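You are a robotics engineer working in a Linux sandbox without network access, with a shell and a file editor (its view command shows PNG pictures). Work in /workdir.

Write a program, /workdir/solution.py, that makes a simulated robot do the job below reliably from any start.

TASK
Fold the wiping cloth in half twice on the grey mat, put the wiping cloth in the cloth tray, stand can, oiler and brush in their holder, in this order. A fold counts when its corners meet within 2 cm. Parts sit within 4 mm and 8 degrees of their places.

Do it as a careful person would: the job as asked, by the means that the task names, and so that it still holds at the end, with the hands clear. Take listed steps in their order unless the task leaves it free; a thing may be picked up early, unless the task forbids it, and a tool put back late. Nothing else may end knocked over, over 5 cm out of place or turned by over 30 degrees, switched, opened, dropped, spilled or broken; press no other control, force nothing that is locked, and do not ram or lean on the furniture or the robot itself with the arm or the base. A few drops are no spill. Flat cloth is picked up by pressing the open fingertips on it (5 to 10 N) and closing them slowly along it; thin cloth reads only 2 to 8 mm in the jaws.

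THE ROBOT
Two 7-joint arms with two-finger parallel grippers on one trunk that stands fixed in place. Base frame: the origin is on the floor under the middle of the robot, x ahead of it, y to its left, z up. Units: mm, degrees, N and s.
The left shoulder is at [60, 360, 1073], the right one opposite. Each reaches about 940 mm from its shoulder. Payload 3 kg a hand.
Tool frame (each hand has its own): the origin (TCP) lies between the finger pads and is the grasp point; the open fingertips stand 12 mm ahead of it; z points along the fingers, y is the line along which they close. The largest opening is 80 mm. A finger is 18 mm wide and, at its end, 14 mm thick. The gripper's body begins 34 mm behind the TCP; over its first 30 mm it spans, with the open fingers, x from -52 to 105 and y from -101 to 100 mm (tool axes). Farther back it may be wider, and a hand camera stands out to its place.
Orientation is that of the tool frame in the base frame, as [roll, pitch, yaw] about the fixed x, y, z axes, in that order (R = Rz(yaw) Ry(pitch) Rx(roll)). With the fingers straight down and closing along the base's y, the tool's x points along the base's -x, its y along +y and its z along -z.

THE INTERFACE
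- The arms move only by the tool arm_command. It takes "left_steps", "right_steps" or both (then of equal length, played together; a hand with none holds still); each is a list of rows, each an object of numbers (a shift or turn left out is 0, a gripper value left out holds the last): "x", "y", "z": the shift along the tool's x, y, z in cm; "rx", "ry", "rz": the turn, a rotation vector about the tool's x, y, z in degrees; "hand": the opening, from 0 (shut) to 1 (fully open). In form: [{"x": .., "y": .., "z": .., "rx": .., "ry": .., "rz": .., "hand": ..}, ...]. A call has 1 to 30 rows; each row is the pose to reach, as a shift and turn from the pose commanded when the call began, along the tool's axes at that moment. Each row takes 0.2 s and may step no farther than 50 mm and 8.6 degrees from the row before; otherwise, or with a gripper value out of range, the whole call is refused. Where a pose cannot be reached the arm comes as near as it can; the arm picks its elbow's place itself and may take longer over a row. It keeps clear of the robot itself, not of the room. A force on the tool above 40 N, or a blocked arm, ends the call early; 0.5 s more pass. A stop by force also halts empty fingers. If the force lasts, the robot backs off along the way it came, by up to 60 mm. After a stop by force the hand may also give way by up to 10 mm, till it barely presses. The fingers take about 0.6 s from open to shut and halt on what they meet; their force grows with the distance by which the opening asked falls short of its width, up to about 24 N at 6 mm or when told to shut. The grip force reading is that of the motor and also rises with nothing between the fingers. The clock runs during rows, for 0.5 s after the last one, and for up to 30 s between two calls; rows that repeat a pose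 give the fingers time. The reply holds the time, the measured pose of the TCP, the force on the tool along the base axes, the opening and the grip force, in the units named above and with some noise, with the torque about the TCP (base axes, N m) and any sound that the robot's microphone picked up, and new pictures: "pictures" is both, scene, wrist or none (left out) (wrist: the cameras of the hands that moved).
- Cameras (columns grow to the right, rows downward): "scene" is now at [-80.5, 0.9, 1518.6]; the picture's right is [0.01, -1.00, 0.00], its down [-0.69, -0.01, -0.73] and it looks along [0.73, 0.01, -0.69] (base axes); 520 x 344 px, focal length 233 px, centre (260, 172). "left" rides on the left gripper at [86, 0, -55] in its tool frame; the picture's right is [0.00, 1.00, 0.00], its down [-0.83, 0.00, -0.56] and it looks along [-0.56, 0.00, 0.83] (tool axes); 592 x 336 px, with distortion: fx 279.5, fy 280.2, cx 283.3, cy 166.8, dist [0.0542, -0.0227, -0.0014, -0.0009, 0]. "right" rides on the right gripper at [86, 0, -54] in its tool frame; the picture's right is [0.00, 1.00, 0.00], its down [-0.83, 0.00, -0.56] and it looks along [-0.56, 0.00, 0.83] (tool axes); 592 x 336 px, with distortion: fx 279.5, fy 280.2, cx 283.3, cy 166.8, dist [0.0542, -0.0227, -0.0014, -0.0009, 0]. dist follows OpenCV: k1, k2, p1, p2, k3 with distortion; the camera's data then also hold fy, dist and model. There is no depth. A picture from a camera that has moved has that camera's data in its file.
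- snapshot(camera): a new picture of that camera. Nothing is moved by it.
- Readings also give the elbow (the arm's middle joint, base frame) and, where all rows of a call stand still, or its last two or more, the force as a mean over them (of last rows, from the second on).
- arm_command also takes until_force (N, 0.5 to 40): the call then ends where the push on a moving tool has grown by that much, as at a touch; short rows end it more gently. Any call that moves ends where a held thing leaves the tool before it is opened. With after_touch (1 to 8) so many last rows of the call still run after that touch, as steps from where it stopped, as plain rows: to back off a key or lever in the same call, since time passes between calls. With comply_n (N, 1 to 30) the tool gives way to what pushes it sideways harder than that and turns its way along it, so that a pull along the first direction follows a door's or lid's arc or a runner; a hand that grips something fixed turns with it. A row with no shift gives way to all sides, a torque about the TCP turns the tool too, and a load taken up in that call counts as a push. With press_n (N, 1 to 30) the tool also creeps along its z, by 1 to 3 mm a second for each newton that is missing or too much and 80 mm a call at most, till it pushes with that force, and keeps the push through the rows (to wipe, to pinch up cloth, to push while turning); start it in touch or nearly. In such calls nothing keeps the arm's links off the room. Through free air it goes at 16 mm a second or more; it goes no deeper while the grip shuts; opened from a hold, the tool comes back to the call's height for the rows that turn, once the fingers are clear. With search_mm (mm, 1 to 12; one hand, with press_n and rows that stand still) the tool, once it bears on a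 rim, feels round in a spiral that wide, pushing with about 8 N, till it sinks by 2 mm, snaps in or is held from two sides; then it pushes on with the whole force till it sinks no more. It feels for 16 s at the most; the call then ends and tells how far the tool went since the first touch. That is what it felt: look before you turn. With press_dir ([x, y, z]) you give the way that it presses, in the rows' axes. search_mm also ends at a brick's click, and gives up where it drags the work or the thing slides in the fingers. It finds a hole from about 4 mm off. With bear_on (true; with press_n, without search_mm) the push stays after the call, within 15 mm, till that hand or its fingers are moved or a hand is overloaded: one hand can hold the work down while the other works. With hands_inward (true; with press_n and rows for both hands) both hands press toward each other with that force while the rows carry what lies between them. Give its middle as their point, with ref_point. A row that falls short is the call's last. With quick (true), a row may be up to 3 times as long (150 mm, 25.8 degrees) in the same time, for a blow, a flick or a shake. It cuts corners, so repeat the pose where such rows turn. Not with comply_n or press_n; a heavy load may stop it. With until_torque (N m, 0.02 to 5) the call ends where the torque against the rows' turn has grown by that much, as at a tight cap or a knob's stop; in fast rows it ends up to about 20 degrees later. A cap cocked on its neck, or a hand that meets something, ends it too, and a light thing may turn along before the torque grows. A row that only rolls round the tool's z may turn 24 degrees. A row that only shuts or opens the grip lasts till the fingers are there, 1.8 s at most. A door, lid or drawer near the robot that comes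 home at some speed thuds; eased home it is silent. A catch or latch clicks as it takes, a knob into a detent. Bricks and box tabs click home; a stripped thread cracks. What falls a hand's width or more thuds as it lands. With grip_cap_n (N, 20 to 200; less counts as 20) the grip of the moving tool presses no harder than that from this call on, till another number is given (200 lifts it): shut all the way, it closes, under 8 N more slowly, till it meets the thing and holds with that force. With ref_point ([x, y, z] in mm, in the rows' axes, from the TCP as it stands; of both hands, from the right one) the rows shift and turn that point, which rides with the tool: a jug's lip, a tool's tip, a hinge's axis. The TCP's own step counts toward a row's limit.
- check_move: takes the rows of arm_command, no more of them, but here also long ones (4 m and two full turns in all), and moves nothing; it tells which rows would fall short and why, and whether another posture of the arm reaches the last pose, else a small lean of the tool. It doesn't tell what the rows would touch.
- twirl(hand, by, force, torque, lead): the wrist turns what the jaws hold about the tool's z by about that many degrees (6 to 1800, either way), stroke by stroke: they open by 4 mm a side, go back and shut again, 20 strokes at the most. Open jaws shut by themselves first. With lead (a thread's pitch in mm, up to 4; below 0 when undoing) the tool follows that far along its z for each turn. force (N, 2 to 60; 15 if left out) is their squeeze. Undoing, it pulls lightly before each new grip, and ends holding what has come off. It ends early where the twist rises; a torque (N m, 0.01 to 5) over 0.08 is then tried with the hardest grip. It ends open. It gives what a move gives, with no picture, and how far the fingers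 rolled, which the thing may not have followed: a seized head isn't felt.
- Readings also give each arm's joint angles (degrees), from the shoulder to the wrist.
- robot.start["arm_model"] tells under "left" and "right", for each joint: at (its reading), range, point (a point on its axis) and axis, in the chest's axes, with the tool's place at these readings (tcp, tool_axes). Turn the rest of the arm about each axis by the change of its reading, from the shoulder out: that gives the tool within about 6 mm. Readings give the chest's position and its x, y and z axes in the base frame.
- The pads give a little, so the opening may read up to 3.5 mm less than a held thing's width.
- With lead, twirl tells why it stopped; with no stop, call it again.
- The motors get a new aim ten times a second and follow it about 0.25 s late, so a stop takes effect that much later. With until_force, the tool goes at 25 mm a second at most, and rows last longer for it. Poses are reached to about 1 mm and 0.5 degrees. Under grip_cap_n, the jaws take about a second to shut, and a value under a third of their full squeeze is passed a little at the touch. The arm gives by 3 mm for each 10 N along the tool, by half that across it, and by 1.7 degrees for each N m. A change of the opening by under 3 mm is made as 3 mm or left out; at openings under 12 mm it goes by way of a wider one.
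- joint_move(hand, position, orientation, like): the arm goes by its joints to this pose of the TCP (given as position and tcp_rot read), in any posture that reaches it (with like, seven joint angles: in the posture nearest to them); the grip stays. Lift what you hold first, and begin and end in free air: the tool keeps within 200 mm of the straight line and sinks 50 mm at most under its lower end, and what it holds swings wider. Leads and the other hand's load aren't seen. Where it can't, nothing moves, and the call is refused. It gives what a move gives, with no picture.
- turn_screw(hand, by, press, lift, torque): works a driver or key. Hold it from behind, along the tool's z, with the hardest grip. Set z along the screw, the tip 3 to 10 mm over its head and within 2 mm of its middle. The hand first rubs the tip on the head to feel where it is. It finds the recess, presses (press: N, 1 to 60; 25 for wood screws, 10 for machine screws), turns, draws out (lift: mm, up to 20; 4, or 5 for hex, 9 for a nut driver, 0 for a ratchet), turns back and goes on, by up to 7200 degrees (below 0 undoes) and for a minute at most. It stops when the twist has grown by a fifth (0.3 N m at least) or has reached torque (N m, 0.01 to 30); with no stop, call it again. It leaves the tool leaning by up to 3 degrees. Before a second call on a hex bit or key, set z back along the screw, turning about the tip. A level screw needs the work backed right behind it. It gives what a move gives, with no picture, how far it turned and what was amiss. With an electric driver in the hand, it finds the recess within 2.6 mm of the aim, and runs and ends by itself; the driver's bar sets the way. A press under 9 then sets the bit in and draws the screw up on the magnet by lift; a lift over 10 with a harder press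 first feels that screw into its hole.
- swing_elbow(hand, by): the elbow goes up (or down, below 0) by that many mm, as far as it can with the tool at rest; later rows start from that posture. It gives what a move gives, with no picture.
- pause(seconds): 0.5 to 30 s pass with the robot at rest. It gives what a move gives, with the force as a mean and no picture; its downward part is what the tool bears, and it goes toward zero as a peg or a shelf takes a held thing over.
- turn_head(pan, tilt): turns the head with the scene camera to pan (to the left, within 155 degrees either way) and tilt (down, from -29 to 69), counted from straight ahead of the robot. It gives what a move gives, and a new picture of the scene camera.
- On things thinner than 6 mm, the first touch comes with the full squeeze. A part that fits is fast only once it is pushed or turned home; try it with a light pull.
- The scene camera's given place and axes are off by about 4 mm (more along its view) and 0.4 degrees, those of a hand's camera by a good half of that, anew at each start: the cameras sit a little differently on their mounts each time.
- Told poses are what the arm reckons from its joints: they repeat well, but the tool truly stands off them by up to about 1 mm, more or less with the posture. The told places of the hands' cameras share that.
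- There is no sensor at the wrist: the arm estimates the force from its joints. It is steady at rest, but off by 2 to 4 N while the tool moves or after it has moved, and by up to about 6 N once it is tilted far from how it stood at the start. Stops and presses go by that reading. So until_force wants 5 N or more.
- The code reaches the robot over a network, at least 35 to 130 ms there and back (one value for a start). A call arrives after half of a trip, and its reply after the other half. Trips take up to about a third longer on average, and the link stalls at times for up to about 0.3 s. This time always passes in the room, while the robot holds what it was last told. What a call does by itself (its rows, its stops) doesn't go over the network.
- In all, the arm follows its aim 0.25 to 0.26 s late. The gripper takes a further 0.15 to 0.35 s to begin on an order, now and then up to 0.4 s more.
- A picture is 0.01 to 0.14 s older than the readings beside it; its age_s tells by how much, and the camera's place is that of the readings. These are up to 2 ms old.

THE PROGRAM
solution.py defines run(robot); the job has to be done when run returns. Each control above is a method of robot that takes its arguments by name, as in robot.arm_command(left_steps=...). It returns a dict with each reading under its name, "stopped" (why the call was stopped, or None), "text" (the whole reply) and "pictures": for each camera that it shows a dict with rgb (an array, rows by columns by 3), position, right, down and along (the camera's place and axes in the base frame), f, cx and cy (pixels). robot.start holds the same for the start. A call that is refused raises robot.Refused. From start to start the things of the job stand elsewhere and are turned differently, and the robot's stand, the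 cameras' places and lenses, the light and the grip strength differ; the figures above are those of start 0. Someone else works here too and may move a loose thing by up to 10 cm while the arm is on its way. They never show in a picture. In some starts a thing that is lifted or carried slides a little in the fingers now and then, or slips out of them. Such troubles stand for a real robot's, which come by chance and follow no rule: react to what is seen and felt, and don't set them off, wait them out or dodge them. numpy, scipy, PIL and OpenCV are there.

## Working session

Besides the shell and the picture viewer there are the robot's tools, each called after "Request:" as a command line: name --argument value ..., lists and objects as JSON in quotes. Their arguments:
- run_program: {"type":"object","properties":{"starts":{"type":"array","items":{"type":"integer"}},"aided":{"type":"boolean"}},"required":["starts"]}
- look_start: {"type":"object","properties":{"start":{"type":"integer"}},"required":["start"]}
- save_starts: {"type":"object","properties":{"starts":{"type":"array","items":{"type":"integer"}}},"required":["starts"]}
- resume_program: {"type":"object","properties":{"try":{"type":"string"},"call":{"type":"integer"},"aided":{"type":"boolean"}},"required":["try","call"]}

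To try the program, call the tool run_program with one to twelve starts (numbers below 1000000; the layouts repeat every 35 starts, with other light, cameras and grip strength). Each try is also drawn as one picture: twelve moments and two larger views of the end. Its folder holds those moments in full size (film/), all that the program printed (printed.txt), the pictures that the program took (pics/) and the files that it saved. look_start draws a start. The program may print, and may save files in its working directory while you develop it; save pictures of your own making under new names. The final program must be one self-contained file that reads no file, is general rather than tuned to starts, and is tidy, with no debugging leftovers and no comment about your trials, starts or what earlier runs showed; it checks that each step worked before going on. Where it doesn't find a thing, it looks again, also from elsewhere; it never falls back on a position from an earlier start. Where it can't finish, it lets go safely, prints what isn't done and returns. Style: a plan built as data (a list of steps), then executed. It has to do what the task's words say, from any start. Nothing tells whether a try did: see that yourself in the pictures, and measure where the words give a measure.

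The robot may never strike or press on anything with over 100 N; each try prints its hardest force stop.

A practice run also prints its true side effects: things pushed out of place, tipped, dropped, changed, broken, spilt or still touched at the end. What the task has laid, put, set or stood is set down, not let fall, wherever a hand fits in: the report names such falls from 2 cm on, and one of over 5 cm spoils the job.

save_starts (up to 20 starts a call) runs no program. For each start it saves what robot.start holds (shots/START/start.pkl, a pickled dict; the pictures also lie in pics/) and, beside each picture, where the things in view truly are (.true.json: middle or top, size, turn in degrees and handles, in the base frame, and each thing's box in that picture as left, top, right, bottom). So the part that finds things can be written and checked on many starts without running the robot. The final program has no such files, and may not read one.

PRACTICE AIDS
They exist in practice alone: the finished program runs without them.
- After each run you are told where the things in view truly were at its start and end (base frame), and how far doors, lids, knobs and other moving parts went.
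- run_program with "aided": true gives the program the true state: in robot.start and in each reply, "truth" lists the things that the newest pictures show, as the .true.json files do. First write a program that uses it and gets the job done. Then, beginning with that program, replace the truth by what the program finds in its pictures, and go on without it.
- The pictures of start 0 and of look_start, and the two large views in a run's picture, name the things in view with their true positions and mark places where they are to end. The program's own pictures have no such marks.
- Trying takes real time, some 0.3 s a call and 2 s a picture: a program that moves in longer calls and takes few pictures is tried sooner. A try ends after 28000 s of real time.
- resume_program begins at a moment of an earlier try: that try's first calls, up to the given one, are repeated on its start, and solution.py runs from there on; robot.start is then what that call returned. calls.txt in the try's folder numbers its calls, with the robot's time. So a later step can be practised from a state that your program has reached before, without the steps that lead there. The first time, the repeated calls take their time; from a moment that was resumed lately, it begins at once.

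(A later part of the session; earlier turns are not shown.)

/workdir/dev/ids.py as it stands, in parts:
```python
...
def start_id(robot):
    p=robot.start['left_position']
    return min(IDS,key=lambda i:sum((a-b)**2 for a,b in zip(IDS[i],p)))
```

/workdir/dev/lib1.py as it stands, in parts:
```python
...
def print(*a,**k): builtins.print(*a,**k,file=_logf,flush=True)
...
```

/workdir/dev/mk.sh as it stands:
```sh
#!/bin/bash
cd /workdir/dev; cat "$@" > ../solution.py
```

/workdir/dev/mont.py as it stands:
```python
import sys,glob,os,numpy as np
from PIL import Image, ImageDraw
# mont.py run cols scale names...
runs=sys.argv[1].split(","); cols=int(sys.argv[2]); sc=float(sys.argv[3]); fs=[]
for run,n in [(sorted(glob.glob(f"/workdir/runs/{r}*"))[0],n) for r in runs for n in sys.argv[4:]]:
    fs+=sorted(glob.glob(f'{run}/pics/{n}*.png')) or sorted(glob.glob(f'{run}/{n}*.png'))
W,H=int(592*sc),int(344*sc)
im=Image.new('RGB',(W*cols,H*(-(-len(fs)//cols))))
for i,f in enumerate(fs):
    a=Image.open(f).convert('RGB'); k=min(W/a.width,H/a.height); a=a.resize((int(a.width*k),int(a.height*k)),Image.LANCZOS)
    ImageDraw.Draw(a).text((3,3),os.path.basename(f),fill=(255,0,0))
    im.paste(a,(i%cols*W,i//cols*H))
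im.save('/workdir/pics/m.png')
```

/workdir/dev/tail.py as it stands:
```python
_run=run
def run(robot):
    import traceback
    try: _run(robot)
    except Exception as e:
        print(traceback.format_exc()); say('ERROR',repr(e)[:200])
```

View /workdir/start0/pics/000_scene.png

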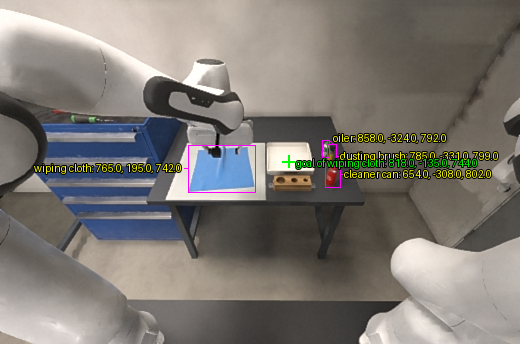

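```bash
cd /workdir; python3 dev/mont.py 010_start7 3 0.9 023_left 031_left 038_left 038_right 041_left 041_right 044_left 044_right 048_left 055_right 057_right 060_right 065_right; grep -n "cloth" runs/010_start7/log.txt | cut -c1-260
```

```text
1:      cloth {'centre': [765.0, 195.0, 742.0], 'top_z': 765.0, 'own_corners': [[604.0, 327.0, 741.0], [633.0, 33.0, 741.0], [926.0, 79.0, 741.0], [899.0, 343.0, 741.0]], 'lies_open': 0.95}
9:      cloth {'centre': [712.0, 166.0, 741.0], 'top_z': 749.0, 'own_corners': [[559.0, 307.0, 741.0], [569.0, 12.0, 741.0], [862.0, 27.0, 741.0], [852.0, 320.0, 741.0]], 'lies_open': 1.0}
23:      cloth {'centre': [659.0, 160.0, 742.0], 'top_z': 756.0, 'own_corners': [[725.0, 307.0, 741.0], [722.0, 10.0, 741.0], [731.0, 12.0, 743.0], [730.0, 311.0, 742.0]], 'lies_open': 0.51}
31:      cloth {'centre': [712.0, 165.0, 742.0], 'top_z': 756.0, 'own_corners': [[567.0, 235.0, 741.0], [864.0, 225.0, 741.0], [862.0, 233.0, 743.0], [564.0, 241.0, 742.0]], 'lies_open': 0.51}
37:      cloth {'centre': [717.0, 162.0, 745.0], 'top_z': 776.0, 'own_corners': [[601.0, 231.0, 741.0], [835.0, 221.0, 741.0], [834.0, 235.0, 742.0], [599.0, 238.0, 742.0]], 'lies_open': 0.4}
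40:      cloth {'centre': [747.0, 162.0, 831.0], 'top_z': 908.0, 'own_corners': [[740.0, 226.0, 758.0], [760.0, 224.0, 760.0], [764.0, 234.0, 762.0], [738.0, 235.0, 759.0]], 'lies_open': 0.07}
44:      cloth {'centre': [656.0, 162.0, 749.0], 'top_z': 782.0, 'own_corners': [[719.0, 229.0, 741.0], [727.0, 227.0, 742.0], [732.0, 239.0, 743.0], [709.0, 235.0, 741.0]], 'lies_open': 0.23}
48:      cloth {'centre': [653.0, 162.0, 746.0], 'top_z': 766.0, 'own_corners': [[719.0, 229.0, 741.0], [727.0, 227.0, 742.0], [732.0, 239.0, 743.0], [709.0, 235.0, 741.0]], 'lies_open': 0.27}
55:      cloth {'centre': [647.0, 163.0, 748.0], 'top_z': 774.0, 'own_corners': [[706.0, 229.0, 741.0], [713.0, 224.0, 742.0], [718.0, 233.0, 742.0], [695.0, 235.0, 742.0]], 'lies_open': 0.2}
57:      cloth {'centre': [675.0, 151.0, 859.0], 'top_z': 912.0, 'own_corners': [[689.0, 210.0, 790.0], [693.0, 209.0, 791.0], [692.0, 225.0, 792.0], [681.0, 221.0, 803.0]], 'lies_open': 0.1}
61:      cloth {'centre': [801.0, -137.0, 758.0], 'top_z': 789.0, 'own_corners': [[854.0, -76.0, 745.0], [857.0, -79.0, 746.0], [861.0, -59.0, 745.0], [823.0, -69.0, 745.0]], 'lies_open': 0.19}
66:      cloth {'centre': [807.0, -137.0, 754.0], 'top_z': 777.0, 'own_corners': [[854.0, -74.0, 745.0], [864.0, -76.0, 745.0], [893.0, -64.0, 745.0], [822.0, -69.0, 745.0]], 'lies_open': 0.24}
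```

View /workdir/pics/m.png

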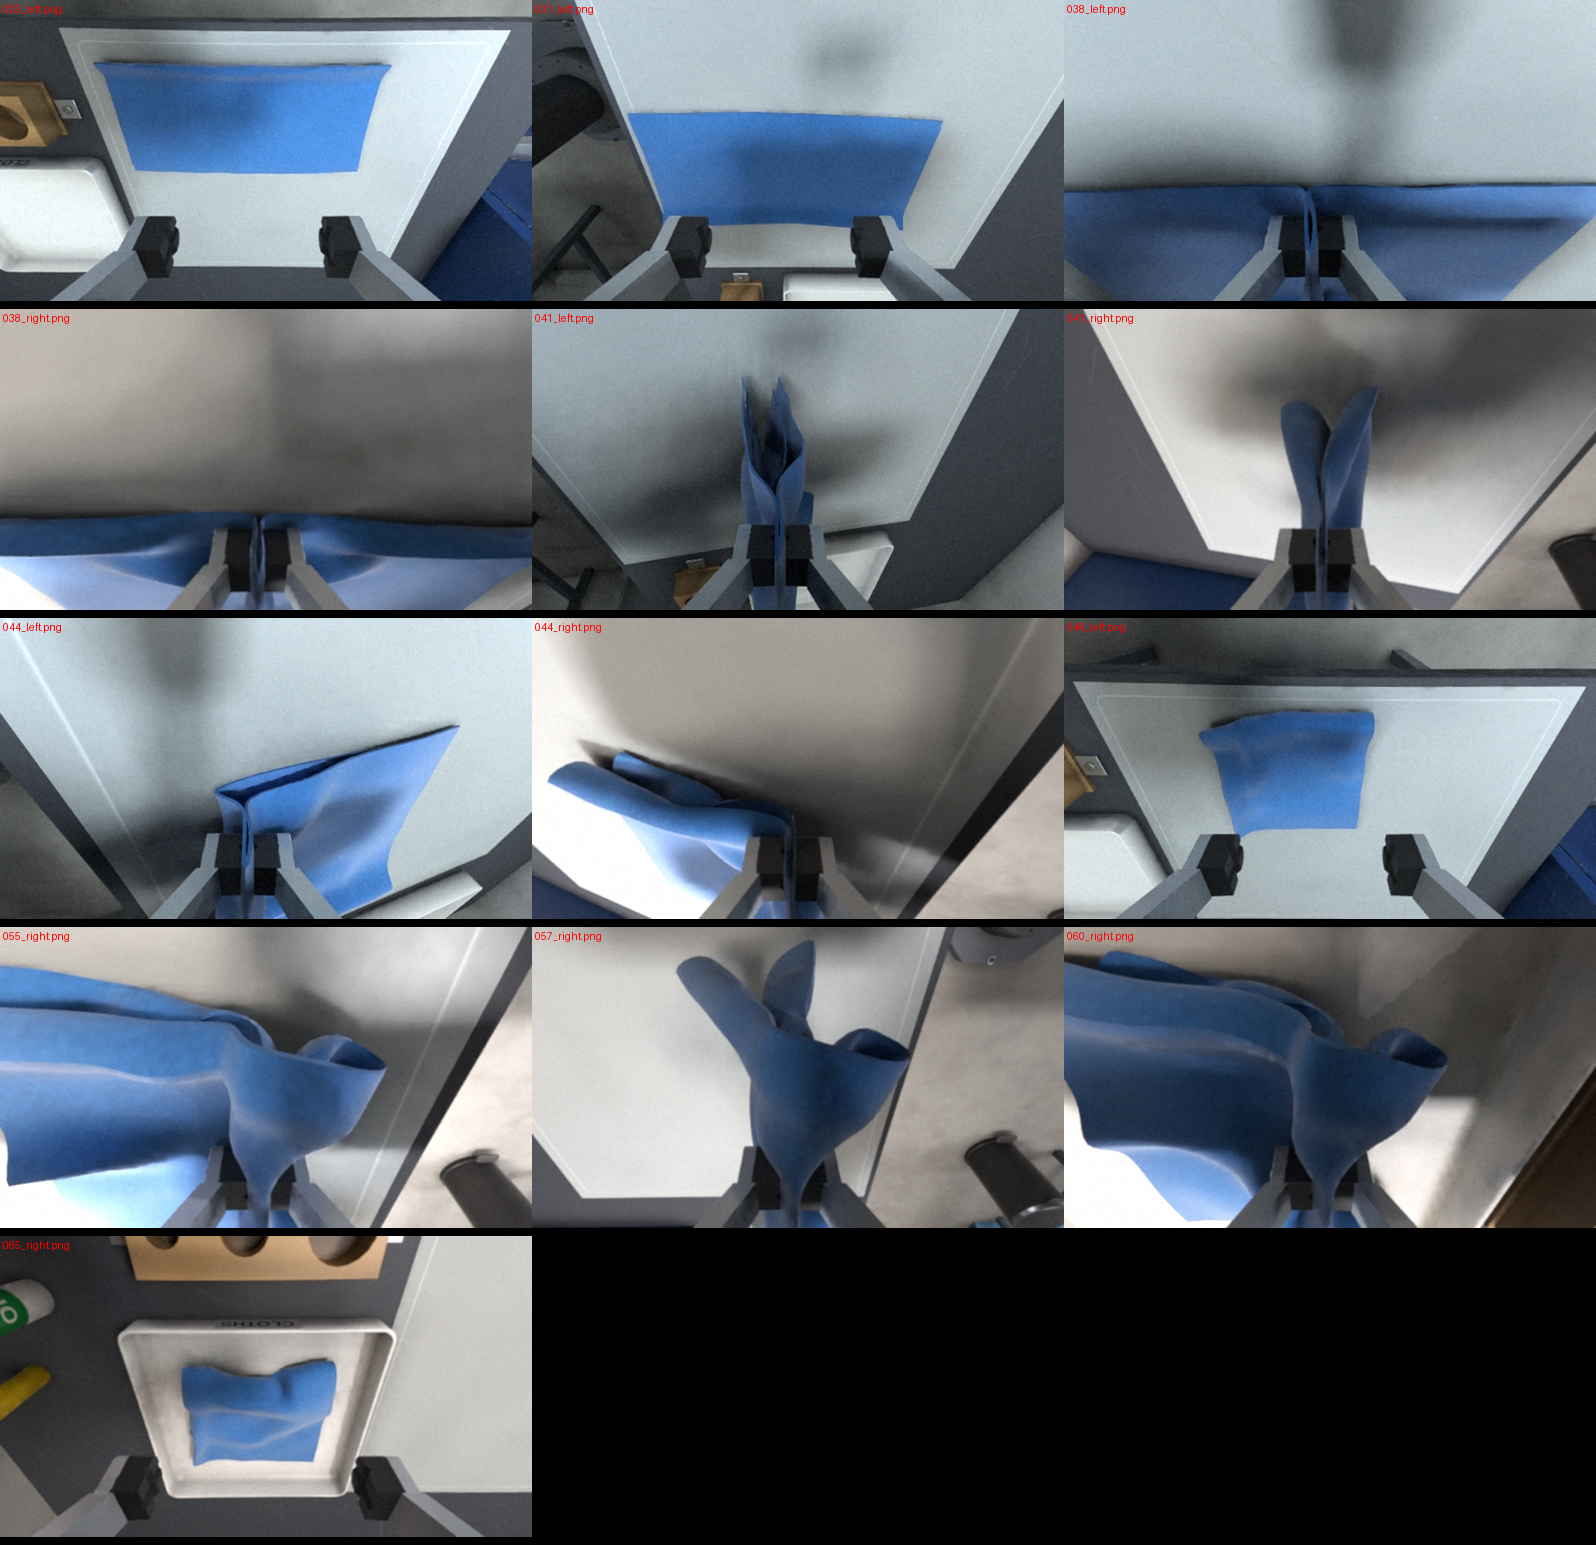

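```bash
cd /workdir; cat dev/ids.py | head -5 | cut -c1-300; python3 - <<'E'
import pickle,pprint
s=pickle.load(open('shots/0/start.pkl','rb'))
m=s['arm_model']['right']
pprint.pprint(m,width=200,compact=True)
print([k for k in s])
E
```

```text
IDS={0: [527.5, 128.0, 1034.2], 1: [560.4, 165.5, 1065.5], 2: [653.1, 208.6, 1005.0], 3: [635.2, 157.5, 1010.9], 4: [588.1, 133.8, 1079.0], 5: [554.1, 203.6, 1062.0], 6: [642.9, 141.1, 1044.4], 7: [515.0, 104.1, 1028.1], 8: [541.1, 210.8, 1032.2], 9: [521.4, 182.8, 1042.0], 10: [647.0, 138.7, 1033.3
def start_id(robot):
    p=robot.start['left_position']
    return min(IDS,key=lambda i:sum((a-b)**2 for a,b in zip(IDS[i],p)))
{'at': [-48.97, -21.76, -0.21, 142.41, -0.11, 59.33, -49.12],
 'axis': [[0.0, 0.0, 1.0], [0.7543, 0.6565, 0.0], [-0.2433, 0.2796, 0.9288], [0.7566, 0.6539, 0.0013], [0.5631, -0.6504, -0.5099], [0.7559, 0.6547, -0.0003], [-0.0001, -0.0003, -1.0]],
 'point': [[60.0, -360.0, 0.0], [60.0, -360.0, 0.0], [-16.9, -271.6, 293.5], [33.2, -329.6, 324.1], [276.8, -611.3, 199.2], [276.8, -611.3, 199.2], [334.4, -677.8, 92.3]],
 'range': [[-164.0, 164.0], [-99.0, 99.0], [-164.0, 164.0], [6.0, 174.0], [-164.0, 164.0], [-33.0, 179.0], [-209.0, 119.0]],
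 'slides': [False, False, False, False, False, False, False],
 'tcp': [334.4, -677.9, -7.7],
 'tool_axes': [[-1.0, -0.0003, 0.0001], [-0.0003, 1.0, -0.0003], [-0.0001, -0.0003, -1.0]]}
['stopped', 'text', 't', 'left_position', 'left_tcp_rot', 'left_ft_force', 'left_wrist_torque', 'left_opening', 'left_grasp_force', 'left_joint angles', 'left_elbow', 'right_position', 'right_tcp_rot', 'right_ft_force', 'right_wrist_torque', 'right_opening', 'right_grasp_force', 'right_joint angles', 'right_elbow', 'chest position', 'chest axes', 'head pan, tilt', 'pictures', 'arm_model']
```

```bash
cd /workdir/dev; cat > k0.py <<'E'
import time, pickle, json, builtins
import numpy as np, cv2
from scipy.spatial.transform import Rotation as Rot
np.set_printoptions(precision=1, suppress=True, linewidth=200)
_logf=open('log.txt','w')
def print(*a,**k): builtins.print(*a,**k,file=_logf,flush=True)
def say(*a): builtins.print(*a); print(*a)
DOWN = np.diag([-1., 1., -1.])
BOTH=('left','right')
def V(*a): return np.array(a, float)
def unit(v): return v/np.linalg.norm(v)
def angle(v): return np.degrees(np.arctan2(v[1],v[0]))
def P(xy,z,yaw=0,fwd=0,left=0): return V(xy[0],xy[1],z,yaw,fwd,left)
def rotation(p): return Rot.from_euler('zyx',[p[3],-p[4],p[5]],degrees=True).as_matrix()@DOWN
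class Bot:
    def __init__(s, robot):
        s.r = robot; s.last = dict(robot.start); s.n = 0; s.t0 = time.time(); s.log = []; s.yaw={'left':0,'right':0}; s.things={}
        s.truth(robot.start)
    def pose(s, h):
        R=Rot.from_euler('xyz', s.last[h+'_tcp_rot'], degrees=True).as_matrix()
        yaw,f,l=Rot.from_matrix(R@DOWN).as_euler('zyx',degrees=True)
        yaw+=360*round((s.yaw[h]-yaw)/360)
        return V(*s.last[h+'_position'],yaw,-f,l)
    def note(s, tag, r, hands=BOTH):
        s.last = {**s.last, **r}; s.n += 1
        print(f"[{s.n}] {tag} t={r.get('t')} stop={r.get('stopped')}", *[f"| {h[0]} {s.pose(h)} F{r[h+'_ft_force']} o={r[h+'_opening']} g={r[h+'_grasp_force']}" for h in hands if h+'_position' in r])
        extra = [l for l in r['text'].split('\n') if not l.startswith(('left joints', 'right joints', 'stopped in', 't:', 'left_', 'right_', 'chest', 'head', 'pictures'))]
        if extra:
            print('     ', extra)
            if 'reach' in str(extra): say('SHORT',s.n,tag)
        if r.get('stopped') and tag!='touch': say('STOP',s.n,tag,r['stopped'][:60])
        if r.get('pictures'): s.truth(r)
        return r
    def truth(s, r):
        s.log.append(dict(r))
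        for t in r.get('truth') or []:
            s.things[t['name']]=t
            if t['name'] == 'wiping cloth':
                s.cloth = t
                print('      cloth', [[int(x) for x in c] for c in t['own_corners']],t['centre'],t['lies_open'],t['top_z'])
    def snap(s, cam):
        r = s.r.snapshot(camera=cam); s.n += 1
        print(f'[{s.n}] snap {cam}'); s.truth(r)
        return r['pictures'][cam]
    def rows(s, h, poses):
        p0 = s.pose(h); R0=rotation(p0); out = []
        for p, g in poses:
            d = R0.T @ (p[:3] - p0[:3]) / 10; w = Rot.from_matrix(R0.T @ rotation(p)).as_rotvec(degrees=True)
            row = dict(zip(('x', 'y', 'z', 'rx', 'ry', 'rz'), map(float, [*d, *w])))
            if g is not None: row['hand'] = float(np.clip(g/80, 0, 1))
            out.append(row)
        return out
    def go(s, tag='', step=40, turn=7.5, hold=0, n=1, g=None, pictures=None, **kw):
        tr = {h: np.atleast_2d(kw.pop(h)) for h in BOTH if h in kw}
        cur = {h: s.pose(h) for h in tr}; out = {h: [] for h in tr}
        for i in range(len(next(iter(tr.values())))):
            m=n
            for h in tr:
                d=tr[h][i]-cur[h]; m=max(m,int(np.ceil(np.linalg.norm(d[:3])/step)),int(np.ceil(np.abs(d[3:]).sum()/turn)))
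            for h in tr:
                out[h]+=[(cur[h]+(tr[h][i]-cur[h])*j/m, g[h] if isinstance(g,dict) else g) for j in range(1,m+1)]; cur[h]=tr[h][i]
        for h in tr: out[h] += [out[h][-1]]*hold
        n = len(next(iter(out.values()))); k = -(-n // 30); size = -(-n // k)
        for i in range(0, n, size):
            a = {h+'_steps': s.rows(h, v[i:i+size]) for h, v in out.items()}
            for h,v in out.items(): s.yaw[h]=v[i:i+size][-1][0][3]
            if pictures and i+size >= n: a['pictures'] = pictures
            r = s.note(tag, s.r.arm_command(**a, **kw), tuple(tr))
            if r['stopped']: break
        return r
    def raw(s, tag='', **kw):
        return s.note(tag, s.r.arm_command(**kw), tuple(h for h in BOTH if h+'_steps' in kw))
    def save(s): pickle.dump(s.log, open('log.pkl', 'wb'))
def corners(b): return np.array(b.cloth['own_corners'],float)[:,:2]
def spread(b):
    c=corners(b); return round(max(np.linalg.norm(p-q) for p in c for q in c))
def cloth(b,tag=''): say(tag,' '.join(f'{int(c[0])},{int(c[1])}' for c in b.cloth['own_corners']),b.cloth['lies_open'],int(b.cloth['top_z']))
def rel(b,hands,x=0,y=0,z=0): return {h:b.pose(h)+V(x,y,z,0,0,0) for h in hands}
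def press(b,hands,f=7):
    for h in hands: b.raw('touch',until_force=5,**{h+'_steps':[{'z':0.4*i} for i in range(1,8)]})
    return b.raw('press',press_n=f,**{h+'_steps':[{}]*4 for h in hands})
def shut(b,hands,g0,f=7,n=12,pictures=None):
    rows=[{'hand': float(g)} for g in np.linspace(g0/80,0,n)]+[{'hand':0}]*3
    r=b.raw('pinch',press_n=f,pictures=pictures or 'none',**{h+'_steps':rows for h in hands})
    return [r[h+'_opening'] for h in hands]
def opens(b,hands,g,pictures=None):
    return b.raw('open',pictures=pictures or 'none',**{h+'_steps':[{'hand':g/80}]*3 for h in hands})
def slide(b,p0,a0,path,g=80,f=5,h='left',z=764):
    b.go('above',g=g,hold=1,**{h:[P(p0,z+40,a0),P(p0,z,a0)]})
    press(b,[h],f); z=b.pose(h)[2]
    b.go('slide',step=10,turn=5,press_n=f,**{h:[P(p,z,a) for p,a in path]})
    b.go('up',**rel(b,[h],z=45))
def spine(b,pl,pr,ang,g,f,lean,yc,x0,x1,n=12,tilt=0,pics=None,drop=138,fwd=20):
    u=unit(pl-pr); off=12*np.sin(np.radians(lean)); pl=pl+off*u; pr=pr-off*u
    b.go('above',g=g,hold=1,left=[P(pl+u*d,z,ang-90,0,-lean) for d,z in((30,850),(0,790),(0,763))],right=[P(pr-u*d,z,ang+90,0,lean) for d,z in((30,850),(0,790),(0,763))])
    press(b,BOTH,f); o=shut(b,BOTH,g,f,n=n)
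    W=np.linalg.norm((b.pose('left')-b.pose('right'))[:2])-1; H=741+drop
    def both(*pts): return dict(left=[P((x,yc+W/2),z,-90,t,-lean) for x,z,t in pts],right=[P((x,yc-W/2),z,90,t,lean) for x,z,t in pts])
    b.go('lift',step=15,**rel(b,BOTH,z=70))
    xm=b.pose('left')[0]
    r=b.go('lift',step=15,hold=3,pictures=pics,**both((xm+15,H+15,8),(x0,H+15,fwd))); say('open',o,r['left_opening'],r['right_opening'])
    b.go('lay',step=12,pictures=pics,**both((x0-45,H-15,fwd),(x1+40,778,tilt),(x1,765,tilt)))
    opens(b,BOTH,30)
    b.go('up',step=15,**rel(b,BOTH,x=-8,z=60))
def first(b,x0=770,tilt=10):
    A,B,C,D=corners(b); u=unit(A-B); v=V(u[1],-u[0])
    slide(b,(A+B)/2+50*v,angle(v),[((615,160),0)])
    b.go('view',left=P((600,170),950),g=60,pictures='wrist')
    A,B,C,D=corners(b); u=unit(A+D-B-C); v=V(u[1],-u[0]); ang=angle(v)
    spine(b,(A+D)/2-14*u,(B+C)/2+14*u,ang,40,7,0,160,x0,600,tilt=tilt,drop=150)
    b.go('view',left=P((600,170),950),right=P((560,-120),950,90),g=60,pictures='wrist'); cloth(b,'fold1')
    A,B,C,D=corners(b); u=unit(A+D-B-C); v=V(u[1],-u[0]); ang=angle(v)
    slide(b,(A+B+C+D)/4-v*74,ang,[((700,160),15),((711,150),75),((711,130),90)])
    b.go('view',left=P((711,240),900,-90),g=60,pictures='wrist')
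def second(b,g=70,f=10,lean=6,iso=18,iss=18,n=24,bias=0,tilt=10,x0=790):
    A,B,C,D=corners(b); v=-unit(A+D-B-C); u=V(-v[1],v[0]); ang=angle(v)
    p=(A+B+C+D)/4+v*bias
    spine(b,p-iso*u,p-(146-iss)*u,ang,g,f,lean,130,x0,600,n=n,tilt=tilt,pics='wrist',drop=173-g/2)
    b.go('view',left=P((580,160),900),right=P((560,-120),950,90),g=80,pictures='wrist'); cloth(b,f'fold2 [{spread(b)}]')
E
cat > e7.py <<'E'
def run(robot):
    b = Bot(robot); k=start_id(robot)
    g,f,iso,iss,n,bias,tilt,T={0:(70,10,18,18,24,0,10,'4x'),1:(70,10,18,18,24,3,20,'4y'),2:(60,10,18,18,24,0,0,'1'),3:(60,10,20,22,24,0,20,'2'),
      4:(50,10,18,18,24,0,10,'5'),5:(70,8,18,18,27,0,20,'4y6'),6:(80,10,20,20,27,0,10,'1b'),7:(60,10,15,20,27,3,10,'2b')}[k]
    say('variant',g,f,iso,iss,n,bias,tilt,T)
    first(b,tilt=10*(k%3))
    second(b,g,f,6,iso,iss,n,bias,tilt)
    m=corners(b).mean(0); c=m-V(73,73); R=['right']
    if T=='5':
        slide(b,c,0,[((700,90),30),((740,85),90)],g=60,z=768); c=V(740,85)
    elif T[0]=='2' or T[:2]=='4y':
        slide(b,c,0,[((735,85),0)],g=60,z=768); c=V(735,85)
    b.go('away',left=P((560,380),950),g=80)
    def end(p,yaw):
        b.go('view',right=[P(p,850,yaw),P((720,-135),900,0)],g=80,pictures='wrist'); cloth(b,f'tray [{spread(b)}] {b.cloth["centre"][:2]}')
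    def grab(p,yaw,g,f=10,n=24):
        b.go('above',right=[P(p,850,yaw),P(p,772,yaw)],g=g,hold=1); press(b,R,f); o=shut(b,R,g,f,n,'wrist'); say('grab',o,spread(b))
    def unspread(g,sh=0):
        press(b,R,5); p=b.pose('right')
        rows=b.rows('right',[(p+V(0,sh*t,0,0,0,0),g*t) for t in np.linspace(0.05,1,20)])
        b.raw('spread',right_steps=rows,press_n=5,pictures='wrist')
    if T[0]=='4':
        yaw=90 if T[1]=='x' else 0; g=60 if T[-1]=='6' else 80
        grab(c,yaw,g)
        b.go('lift',right=P(c,840,yaw),step=15,pictures='wrist'); say('hang',spread(b))
        t=V(810,-128)
        b.go('carry',right=[P(t,840,yaw),P(t,772,yaw)],step=15,hold=1,pictures='wrist'); say('down',spread(b))
        unspread(g); end(t,yaw)
    if T[0]=='1':
        g=50 if T=='1' else 70
        grab(c-V(73-g/2+12,0),90,g,6,16)
        b.go('lift',right=[P(c+V(-30,0),830,90),P(c+V(30,0),900,90,10)],step=15,pictures='wrist'); say('hang',spread(b))
        b.go('carry',right=P((905,-128),905,90,30),step=20,hold=3)
        b.go('lay',right=[P((870,-128),860,90,25),P((800,-128),790,90,5),P((762,-128),768,90,0)],step=12,pictures='wrist'); say('down',spread(b))
        opens(b,R,35); end((755,-128),90)
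    if T[0]=='2' or T=='5':
        g={'2':60,'2b':80,'5':50}[T]
        p=c-V(0,73-g/2-14) if T!='5' else c-V(0,73-g/2+12)
        grab(p,0,g,10 if T!='5' else 6)
        b.go('lift',right=[P(p+V(15,0),790),P(p+V(45,-25),815)],step=12,pictures='wrist'); say('hang',spread(b))
        b.go('drag',right=[P((800,-50),815),P((805,-110),800),P((808,-145),772)],step=10,pictures='wrist'); say('down',spread(b))
        if T!='5': unspread(g)
        else: opens(b,R,35)
        end((808,-145),0)
    b.save()
E
cat > mock.py <<'E'
"""kinematic stand-in for the robot: catches refused calls, reach limits and Python errors before a real try"""
import sys,pickle,runpy,json,os,numpy as np
from scipy.spatial.transform import Rotation as Rot
class Refused(Exception): pass
def fk(m,q):
    R=np.eye(3); t=np.zeros(3); ax=[]; pt=[]
    for a,p,d in zip(m['axis'],m['point'],q-np.array(m['at'])):
        a=np.array(a); p=np.array(p); ax.append(R@a); pt.append(R@p+t)
        Q=Rot.from_rotvec(a*d,degrees=True).as_matrix(); t=t+R@(p-Q@p); R=R@Q
    return R@np.array(m['tcp'])+t,R@np.array(m['tool_axes']).T,np.array(ax),np.array(pt)
def ik(m,q,p,R):
    lo,hi=np.array(m['range']).T; p=p-[0,0,1073]
    for _ in range(40):
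        t,Q,ax,pt=fk(m,q); e=np.r_[(p-t)/300,Rot.from_matrix(R@Q.T).as_rotvec()]
        if np.abs(e).max()<5e-4: break
        J=np.vstack([np.cross(ax,t-pt).T/300,ax.T]); w=np.where((q<lo+.1)|(q>hi-.1),.05,1.); J=J*w
        q=np.clip(q+np.degrees(w*(J.T@np.linalg.solve(J@J.T+2e-3*np.eye(6),e))),lo,hi)
    return q,np.linalg.norm(e[:3])*300,np.degrees(np.linalg.norm(e[3:]))
class Mock:
    Refused=Refused
    def __init__(s,k):
        s.start=pickle.load(open(f'/workdir/shots/{k}/start.pkl','rb')); s.start['truth']=json.load(open(f'/workdir/shots/{k}/pics/000_scene.true.json'))['things']; s.s=dict(s.start)
        s.q={h:np.array(s.start['arm_model'][h]['at']) for h in('left','right')}; s.n=0
    def arm_command(s,**kw):
        assert kw.get('pictures','none') in ('both','scene','wrist','none'),kw
        s.n+=1
        for h in ('left','right'):
            rows=kw.get(h+'_steps')
            if rows is None: continue
            assert 1<=len(rows)<=30; json.dumps(rows)
            p=np.array(s.s[h+'_position']); R=Rot.from_euler('xyz',s.s[h+'_tcp_rot'],degrees=True); d0=np.zeros(3); w0=Rot.identity(); bad=None
            if 'until_force' in kw: rows=rows[:3]
            for r in rows:
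                d=np.array([r.get(a,0) for a in 'xyz'])*10; w=Rot.from_rotvec([r.get('r'+a,0) for a in 'xyz'],degrees=True)
                assert np.linalg.norm(d-d0)<=50 and np.degrees((w0.inv()*w).magnitude())<=8.6,r
                d0,w0=d,w
                s.q[h],e,a=ik(s.start['arm_model'][h],s.q[h],p+R.apply(d),(R*w).as_matrix())
                if e>1 or a>.5 or s.q[h][3]<28: bad=(p+R.apply(d)).round(),round(e),round(a),s.q[h].round()
                if 'hand' in r: assert 0<=r['hand']<=1; s.s[h+'_opening']=max(4.5,r['hand']*80)
            if bad and '-q' not in sys.argv: print('  REACH',s.n,h,*bad)
            s.s[h+'_position']=list(p+R.apply(d0)); s.s[h+'_tcp_rot']=list((R*w0).as_euler('xyz',degrees=True))
        return dict(s.s)
    def __getattr__(s,n): return lambda **kw: dict(s.s)
if __name__=='__main__':
    os.makedirs('/tmp/mock',exist_ok=True); os.chdir('/tmp/mock')
    runpy.run_path('/workdir/solution.py')['run'](Mock(int(sys.argv[1])))
E
./mk.sh k0.py ids.py e7.py tail.py; for k in 0 1 2 3 4; do python3 mock.py $k -q| grep -E "ERROR|variant"; done; python3 - <<'E'
import sys; sys.path.insert(0,'/workdir/dev')
from mock import *
s=pickle.load(open('/workdir/shots/0/start.pkl','rb'))
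DOWN = np.diag([-1., 1., -1.])
def rotation(p): return Rot.from_euler('zyx',[p[3],-p[4],p[5]],degrees=True).as_matrix()@DOWN
def chk(h,p):
    m=s['arm_model'][h]; q=np.array(m['at']); p=np.array(p,float); p0=np.r_[s[h+'_position'],0,0,0]
    for t in np.linspace(0,1,20): x=p0+(p-p0)*t; q,e,a=ik(m,q,x[:3],rotation(x))
    print(h,p,round(e,1),round(a,1),q.round())
for p in [(770,26,906,90,20,0),(790,75,900,90,20,6),(735,85,755,0,0,0),(735,50,755,0,0,0),(810,-128,760,90,0,0),(818,-135,760,0,0,0),(905,-128,905,90,30,0),(715,34,754,90,0,0),(780,20,815,0,0,0),(800,-50,815,0,0,0),(866,-264,840,0,0,0)]: chk('right',p)
E
```

```text
variant 70 10 18 18 24 0 10 4x
variant 70 10 18 18 24 3 20 4y
variant 60 10 18 18 24 0 0 1
variant 60 10 20 22 24 0 20 2
variant 50 10 18 18 24 0 10 5
right [770.  26. 906.  90.  20.   0.] 0.1 0.0 [ 12.  54.  27.  71. -43.  47. -38.]
right [790.  75. 900.  90.  20.   6.] 0.0 0.0 [ 18.  63.  26.  54. -36.  48. -42.]
right [735.  85. 755.   0.   0.   0.] 10.6 0.4 [32. 88.  8. 19. -9. 72. 35.]
right [735.  50. 755.   0.   0.   0.] 0.2 0.0 [ 20.  77.  25.  44. -28.  63.  39.]
right [ 810. -128.  760.   90.    0.    0.] 0.1 0.0 [  6.  74.  23.  49. -26.  61. -64.]
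right [ 818. -135.  760.    0.    0.    0.] 0.1 0.0 [  8.  76.  19.  44. -21.  63.  23.]
right [ 905. -128.  905.   90.   30.    0.] 0.0 0.0 [  7.  65.  17.  52. -34.  39. -57.]
right [715.  34. 754.  90.   0.   0.] 0.0 0.0 [ 15.  69.  27.  61. -31.  56. -47.]
right [780.  20. 815.   0.   0.   0.] 8.8 0.4 [26. 83.  9. 20. -9. 77. 29.]
right [800. -50. 815.   0.   0.   0.] 0.1 0.0 [ 14.  75.  24.  37. -24.  71.  29.]
right [ 866. -264.  840.    0.    0.    0.] 3.5 0.4 [ 5. 76.  6. 29. -6. 74.  8.]
```

```bash
cd /workdir/dev; sed -i 's/((740,85),90)\],g=60,z=768); c=V(740,85)/((715,78),90)],g=60,z=768); c=V(715,78)/; s/\[((735,85),0)\],g=60,z=768); c=V(735,85)/[((708,76),0)],g=60,z=768); c=V(708,76)/; s/P(p+V(15,0),790),P(p+V(45,-25),815)/P(p+V(8,-5),790),P(p+V(35,-30),815)/; s/P((800,-50),815),P((805,-110),800)/P((785,-55),815),P((802,-110),800)/' e7.py; ./mk.sh k0.py ids.py e7.py tail.py; for k in 0 1 3 4 5 6 7; do python3 mock.py $k -q| grep -E "ERROR"; done; echo ok
```

```text
ok
```

Request:
run_program --starts '[0,1,2,3,4,5,6,7]' --aided true

```text
start 0: the program ran to its end; ended at 121 s after 45 calls; force stops 0; side effects: none; picture: runs/011_start0/film.png
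truly, at the start (base frame, mm): wiping cloth middle [765.0, 195.0, 742.0], its own corners [[604.0, 327.0, 741.0], [633.0, 33.0, 741.0], [926.0, 79.0, 741.0], [899.0, 343.0, 741.0]], 95% lying open; grey mat top [760.0, 200.0, 740.0], turned -90.0 degrees; cloth tray top [818.0, -135.0, 744.0], turned -90.0 degrees; cleaner can middle [654.0, -308.0, 802.0], turned -65.0 degrees; oiler middle [858.0, -324.0, 792.0], turned -79.0 degrees; dusting brush middle [785.0, -331.0, 799.0], turned -78.0 degrees
truly, at the end (base frame, mm): wiping cloth middle [797.0, -117.0, 760.0], its own corners [[835.0, -59.0, 745.0], [823.0, -74.0, 748.0], [841.0, -55.0, 745.0], [824.0, -54.0, 747.0]], 15% lying open; grey mat top [760.0, 200.0, 740.0], turned -90.0 degrees; cloth tray top [818.0, -135.0, 744.0], turned -90.0 degrees; cleaner can middle [654.0, -308.0, 802.0], turned -65.0 degrees; oiler middle [858.0, -324.0, 792.0], turned -79.0 degrees; dusting brush middle [785.0, -331.0, 799.0], turned -78.0 degrees; cloth tray middle [818.0, -135.0, 755.0], turned -90.0 degrees
variant 70 10 18 18 24 0 10 4x
open [2.4, 2.4] 2.4 2.4
fold1 729,309 715,26 731,11 734,310 0.51 756
open [3.6, 3.6] 3.6 3.6
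fold2 [23] 733,193 721,181 724,204 711,200 0.27 760
grab [6.8] 21
hang 29
down 23
tray [26] [797.0, -117.0] 835,-59 823,-74 841,-55 824,-54 0.15 790

start 1: the program ran to its end; ended at 141 s after 50 calls; force stops 0; side effects: none; picture: runs/011_start1/film.png
truly, at the start (base frame, mm): wiping cloth middle [765.0, 195.0, 742.0], its own corners [[604.0, 327.0, 741.0], [633.0, 33.0, 741.0], [926.0, 79.0, 741.0], [899.0, 343.0, 741.0]], 95% lying open; grey mat top [760.0, 200.0, 740.0], turned -90.0 degrees; cloth tray top [818.0, -135.0, 744.0], turned -90.0 degrees; cleaner can middle [628.0, -323.0, 802.0], turned -94.0 degrees; oiler middle [731.0, -333.0, 792.0], turned -125.0 degrees; dusting brush middle [849.0, -315.0, 799.0], turned -89.0 degrees; cloth tray middle [818.0, -135.0, 755.0], turned -90.0 degrees
truly, at the end (base frame, mm): wiping cloth middle [818.0, -115.0, 761.0], its own corners [[878.0, -83.0, 749.0], [881.0, -88.0, 759.0], [890.0, -89.0, 745.0], [868.0, -93.0, 749.0]], 17% lying open; grey mat top [760.0, 200.0, 740.0], turned -90.0 degrees; cloth tray top [818.0, -135.0, 744.0], turned -90.0 degrees; cleaner can middle [628.0, -323.0, 802.0], turned -94.0 degrees; oiler middle [731.0, -333.0, 792.0], turned -125.0 degrees; dusting brush middle [849.0, -315.0, 799.0], turned -89.0 degrees; cloth tray middle [818.0, -135.0, 755.0], turned -90.0 degrees
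variant 70 10 18 18 24 3 20 4y
open [2.7, 2.4] 2.7 2.4
fold1 732,309 708,28 730,13 735,310 0.51 758
open [3.7, 9.2] 3.7 3.7
fold2 [32] 718,197 712,198 720,228 718,196 0.28 778
grab [7.5] 39
hang 21
down 23
tray [22] [818.0, -115.0] 878,-83 881,-88 890,-89 868,-93 0.17 786

start 2: the program ran to its end; ended at 127 s after 44 calls; force stops 0; side effects: none; picture: runs/011_start2/film.png
truly, at the start (base frame, mm): wiping cloth middle [765.0, 195.0, 742.0], its own corners [[604.0, 327.0, 741.0], [633.0, 33.0, 741.0], [926.0, 79.0, 741.0], [899.0, 343.0, 741.0]], 95% lying open; grey mat top [760.0, 200.0, 740.0], turned -90.0 degrees; cloth tray top [818.0, -135.0, 744.0], turned -90.0 degrees; cleaner can middle [600.0, -264.0, 802.0], turned -120.0 degrees; oiler middle [651.0, -328.0, 792.0], turned -87.0 degrees; dusting brush middle [716.0, -311.0, 799.0], turned -97.0 degrees; cloth tray middle [818.0, -135.0, 755.0], turned -90.0 degrees
truly, at the end (base frame, mm): wiping cloth middle [818.0, -119.0, 755.0], its own corners [[891.0, -63.0, 756.0], [902.0, -83.0, 781.0], [887.0, -58.0, 764.0], [871.0, -77.0, 745.0]], 24% lying open; grey mat top [760.0, 200.0, 740.0], turned -90.0 degrees; cloth tray top [818.0, -135.0, 744.0], turned -90.0 degrees; cleaner can middle [600.0, -264.0, 802.0], turned -120.0 degrees; oiler middle [651.0, -328.0, 792.0], turned -87.0 degrees; dusting brush middle [716.0, -311.0, 799.0], turned -97.0 degrees; cloth tray middle [818.0, -135.0, 755.0], turned -90.0 degrees
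variant 60 10 18 18 24 0 0 1
open [2.6, 2.6] 2.6 2.6
fold1 735,310 736,11 738,13 737,312 0.51 755
open [4.8, 8.8] 4.4 4.1
fold2 [27] 715,202 734,186 718,205 711,200 0.26 771
grab [4.1] 25
hang 32
down 30
tray [32] [818.0, -119.0] 891,-63 902,-83 887,-58 871,-77 0.24 783

start 3: the program ran to its end; ended at 134 s after 50 calls; force stops 0; side effects: none; picture: runs/011_start3/film.png
truly, at the start (base frame, mm): wiping cloth middle [765.0, 195.0, 742.0], its own corners [[604.0, 327.0, 741.0], [633.0, 33.0, 741.0], [926.0, 79.0, 741.0], [899.0, 343.0, 741.0]], 95% lying open; grey mat top [760.0, 200.0, 740.0], turned -90.0 degrees; cloth tray top [818.0, -135.0, 744.0], turned -90.0 degrees; cleaner can middle [596.0, -336.0, 802.0], turned -70.0 degrees; oiler middle [828.0, -326.0, 792.0], turned -91.0 degrees; dusting brush middle [704.0, -327.0, 799.0], turned -98.0 degrees; cloth tray middle [818.0, -135.0, 755.0], turned -90.0 degrees
truly, at the end (base frame, mm): wiping cloth middle [815.0, -98.0, 753.0], its own corners [[880.0, -51.0, 745.0], [918.0, -57.0, 745.0], [914.0, -49.0, 750.0], [832.0, -31.0, 789.0]], 27% lying open; grey mat top [760.0, 200.0, 740.0], turned -90.0 degrees; cloth tray top [818.0, -135.0, 744.0], turned -90.0 degrees; cleaner can middle [596.0, -336.0, 802.0], turned -70.0 degrees; oiler middle [828.0, -326.0, 792.0], turned -91.0 degrees; dusting brush middle [704.0, -327.0, 799.0], turned -98.0 degrees; cloth tray middle [818.0, -135.0, 755.0], turned -90.0 degrees
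variant 60 10 20 22 24 0 20 2
open [2.7, 4.2] 2.5 2.5
fold1 729,309 705,27 729,13 733,310 0.5 758
open [10.0, 10.0] 3.6 9.3
fold2 [57] 717,199 723,170 724,227 702,206 0.3 775
grab [12.0] 57
hang 66
down 90
tray [90] [815.0, -98.0] 880,-51 918,-57 914,-49 832,-31 0.27 789

start 4: the program ran to its end; ended at 154 s after 48 calls; force stops 0; side effects: none; picture: runs/011_start4/film.png
truly, at the start (base frame, mm): wiping cloth middle [765.0, 195.0, 742.0], its own corners [[604.0, 327.0, 741.0], [633.0, 33.0, 741.0], [926.0, 79.0, 741.0], [899.0, 343.0, 741.0]], 95% lying open; grey mat top [760.0, 200.0, 740.0], turned -90.0 degrees; cloth tray top [818.0, -135.0, 744.0], turned -90.0 degrees; cleaner can middle [586.0, -308.0, 802.0], turned -89.0 degrees; oiler middle [734.0, -287.0, 792.0], turned -116.0 degrees; dusting brush middle [706.0, -337.0, 799.0], turned -56.0 degrees; cloth tray middle [818.0, -135.0, 755.0], turned -90.0 degrees
truly, at the end (base frame, mm): wiping cloth middle [799.0, -92.0, 751.0], its own corners [[725.0, -29.0, 764.0], [729.0, -29.0, 769.0], [721.0, -35.0, 760.0], [726.0, -29.0, 760.0]], 25% lying open; grey mat top [760.0, 200.0, 740.0], turned -90.0 degrees; cloth tray top [818.0, -135.0, 744.0], turned -90.0 degrees; cleaner can middle [586.0, -308.0, 802.0], turned -89.0 degrees; oiler middle [734.0, -287.0, 792.0], turned -116.0 degrees; dusting brush middle [706.0, -337.0, 799.0], turned -56.0 degrees; cloth tray middle [818.0, -135.0, 755.0], turned -90.0 degrees
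variant 50 10 18 18 24 0 10 5
open [2.3, 2.3] 2.3 2.3
fold1 732,309 731,10 733,11 737,310 0.51 756
STOP 28 pinch stopped in row 21 (right hand): the held thing left the tool
open [6.5, 6.8] 6.5 6.8
fold2 [11] 736,205 739,204 740,205 729,202 0.26 757
grab [8.3] 10
hang 10
down 10
tray [10] [799.0, -92.0] 725,-29 729,-29 721,-35 726,-29 0.25 782

start 5: the program ran to its end; ended at 154 s after 50 calls; force stops 0; side effects: none; picture: runs/011_start5/film.png
truly, at the start (base frame, mm): wiping cloth middle [765.0, 195.0, 742.0], its own corners [[604.0, 327.0, 741.0], [633.0, 33.0, 741.0], [926.0, 79.0, 741.0], [899.0, 343.0, 741.0]], 95% lying open; grey mat top [760.0, 200.0, 740.0], turned -90.0 degrees; cloth tray top [818.0, -135.0, 744.0], turned -90.0 degrees; cleaner can middle [646.0, -328.0, 802.0], turned -85.0 degrees; oiler middle [732.0, -332.0, 792.0], turned -68.0 degrees; dusting brush middle [739.0, -285.0, 799.0], turned -76.0 degrees
truly, at the end (base frame, mm): wiping cloth middle [811.0, -125.0, 759.0], its own corners [[869.0, -113.0, 745.0], [860.0, -103.0, 746.0], [824.0, -59.0, 747.0], [831.0, -87.0, 745.0]], 20% lying open; grey mat top [760.0, 200.0, 740.0], turned -90.0 degrees; cloth tray top [818.0, -135.0, 744.0], turned -90.0 degrees; cleaner can middle [646.0, -328.0, 802.0], turned -85.0 degrees; oiler middle [732.0, -332.0, 792.0], turned -68.0 degrees; dusting brush middle [739.0, -285.0, 799.0], turned -76.0 degrees; cloth tray middle [818.0, -135.0, 755.0], turned -90.0 degrees
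variant 70 8 18 18 27 0 20 4y6
open [2.6, 2.6] 2.5 2.5
fold1 736,308 712,28 734,13 738,310 0.51 758
STOP 29 lift stopped in row 5 (left hand): the arm was blocked (arm near 
open [4.1, 3.4] 4.1 3.4
fold2 [31] 720,196 719,200 719,227 718,196 0.29 769
grab [5.3] 29
hang 38
down 55
tray [70] [811.0, -125.0] 869,-113 860,-103 824,-59 831,-87 0.2 789

start 6: the program ran to its end; ended at 119 s after 44 calls; force stops 0; side effects: none; picture: runs/011_start6/film.png
truly, at the start (base frame, mm): wiping cloth middle [765.0, 195.0, 742.0], its own corners [[604.0, 327.0, 741.0], [633.0, 33.0, 741.0], [926.0, 79.0, 741.0], [899.0, 343.0, 741.0]], 95% lying open; grey mat top [760.0, 200.0, 740.0], turned -90.0 degrees; cloth tray top [818.0, -135.0, 744.0], turned -90.0 degrees; cleaner can middle [593.0, -320.0, 802.0], turned -77.0 degrees; oiler middle [790.0, -349.0, 792.0], turned -107.0 degrees; dusting brush middle [780.0, -280.0, 799.0], turned -112.0 degrees; cloth tray middle [818.0, -135.0, 755.0], turned -90.0 degrees
truly, at the end (base frame, mm): wiping cloth middle [689.0, 153.0, 746.0], its own corners [[599.0, 197.0, 741.0], [799.0, 196.0, 741.0], [793.0, 226.0, 741.0], [598.0, 227.0, 741.0]], 36% lying open; grey mat top [760.0, 200.0, 740.0], turned -90.0 degrees; cloth tray top [818.0, -135.0, 744.0], turned -90.0 degrees; cleaner can middle [593.0, -320.0, 802.0], turned -77.0 degrees; oiler middle [790.0, -349.0, 792.0], turned -107.0 degrees; dusting brush middle [780.0, -280.0, 799.0], turned -112.0 degrees; cloth tray middle [818.0, -135.0, 755.0], turned -90.0 degrees
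variant 80 10 20 20 27 0 10 1b
open [2.3, 2.3] 2.3 2.3
fold1 700,309 698,11 729,12 729,311 0.51 755
STOP 28 pinch stopped in row 22 (left hand): the held thing left the tool;
STOP 29 lift stopped in row 3 (left hand): the arm was blocked (arm near 
open [14.0, 13.8] 15.6 13.8
fold2 [187] 629,198 812,195 807,224 628,226 0.32 769
grab [0.0] 203
hang 203
down 203
tray [203] [689.0, 153.0] 599,197 799,196 793,226 598,227 0.36 770

start 7: the program ran to its end; ended at 139 s after 50 calls; force stops 0; side effects: none; picture: runs/011_start7/film.png
truly, at the start (base frame, mm): wiping cloth middle [765.0, 195.0, 742.0], its own corners [[604.0, 327.0, 741.0], [633.0, 33.0, 741.0], [926.0, 79.0, 741.0], [899.0, 343.0, 741.0]], 95% lying open; grey mat top [760.0, 200.0, 740.0], turned -90.0 degrees; cloth tray top [818.0, -135.0, 744.0], turned -90.0 degrees; cleaner can middle [611.0, -287.0, 802.0], turned -114.0 degrees; oiler middle [692.0, -314.0, 792.0], turned -59.0 degrees; dusting brush middle [764.0, -346.0, 799.0], turned -54.0 degrees
truly, at the end (base frame, mm): wiping cloth middle [809.0, -117.0, 753.0], its own corners [[877.0, -68.0, 746.0], [895.0, -55.0, 745.0], [879.0, -38.0, 745.0], [864.0, -69.0, 745.0]], 24% lying open; grey mat top [760.0, 200.0, 740.0], turned -90.0 degrees; cloth tray top [818.0, -135.0, 744.0], turned -90.0 degrees; cleaner can middle [611.0, -287.0, 802.0], turned -114.0 degrees; oiler middle [692.0, -314.0, 792.0], turned -59.0 degrees; dusting brush middle [764.0, -346.0, 799.0], turned -54.0 degrees; cloth tray middle [818.0, -135.0, 755.0], turned -90.0 degrees
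variant 60 10 15 20 27 3 10 2b
open [2.4, 2.4] 2.4 2.4
fold1 732,308 712,29 730,13 736,310 0.5 758
open [3.6, 10.8] 3.6 10.0
fold2 [24] 718,206 722,196 721,220 711,202 0.27 769
grab [7.2] 23
hang 24
down 30
tray [34] [809.0, -117.0] 877,-68 895,-55 879,-38 864,-69 0.24 775
```

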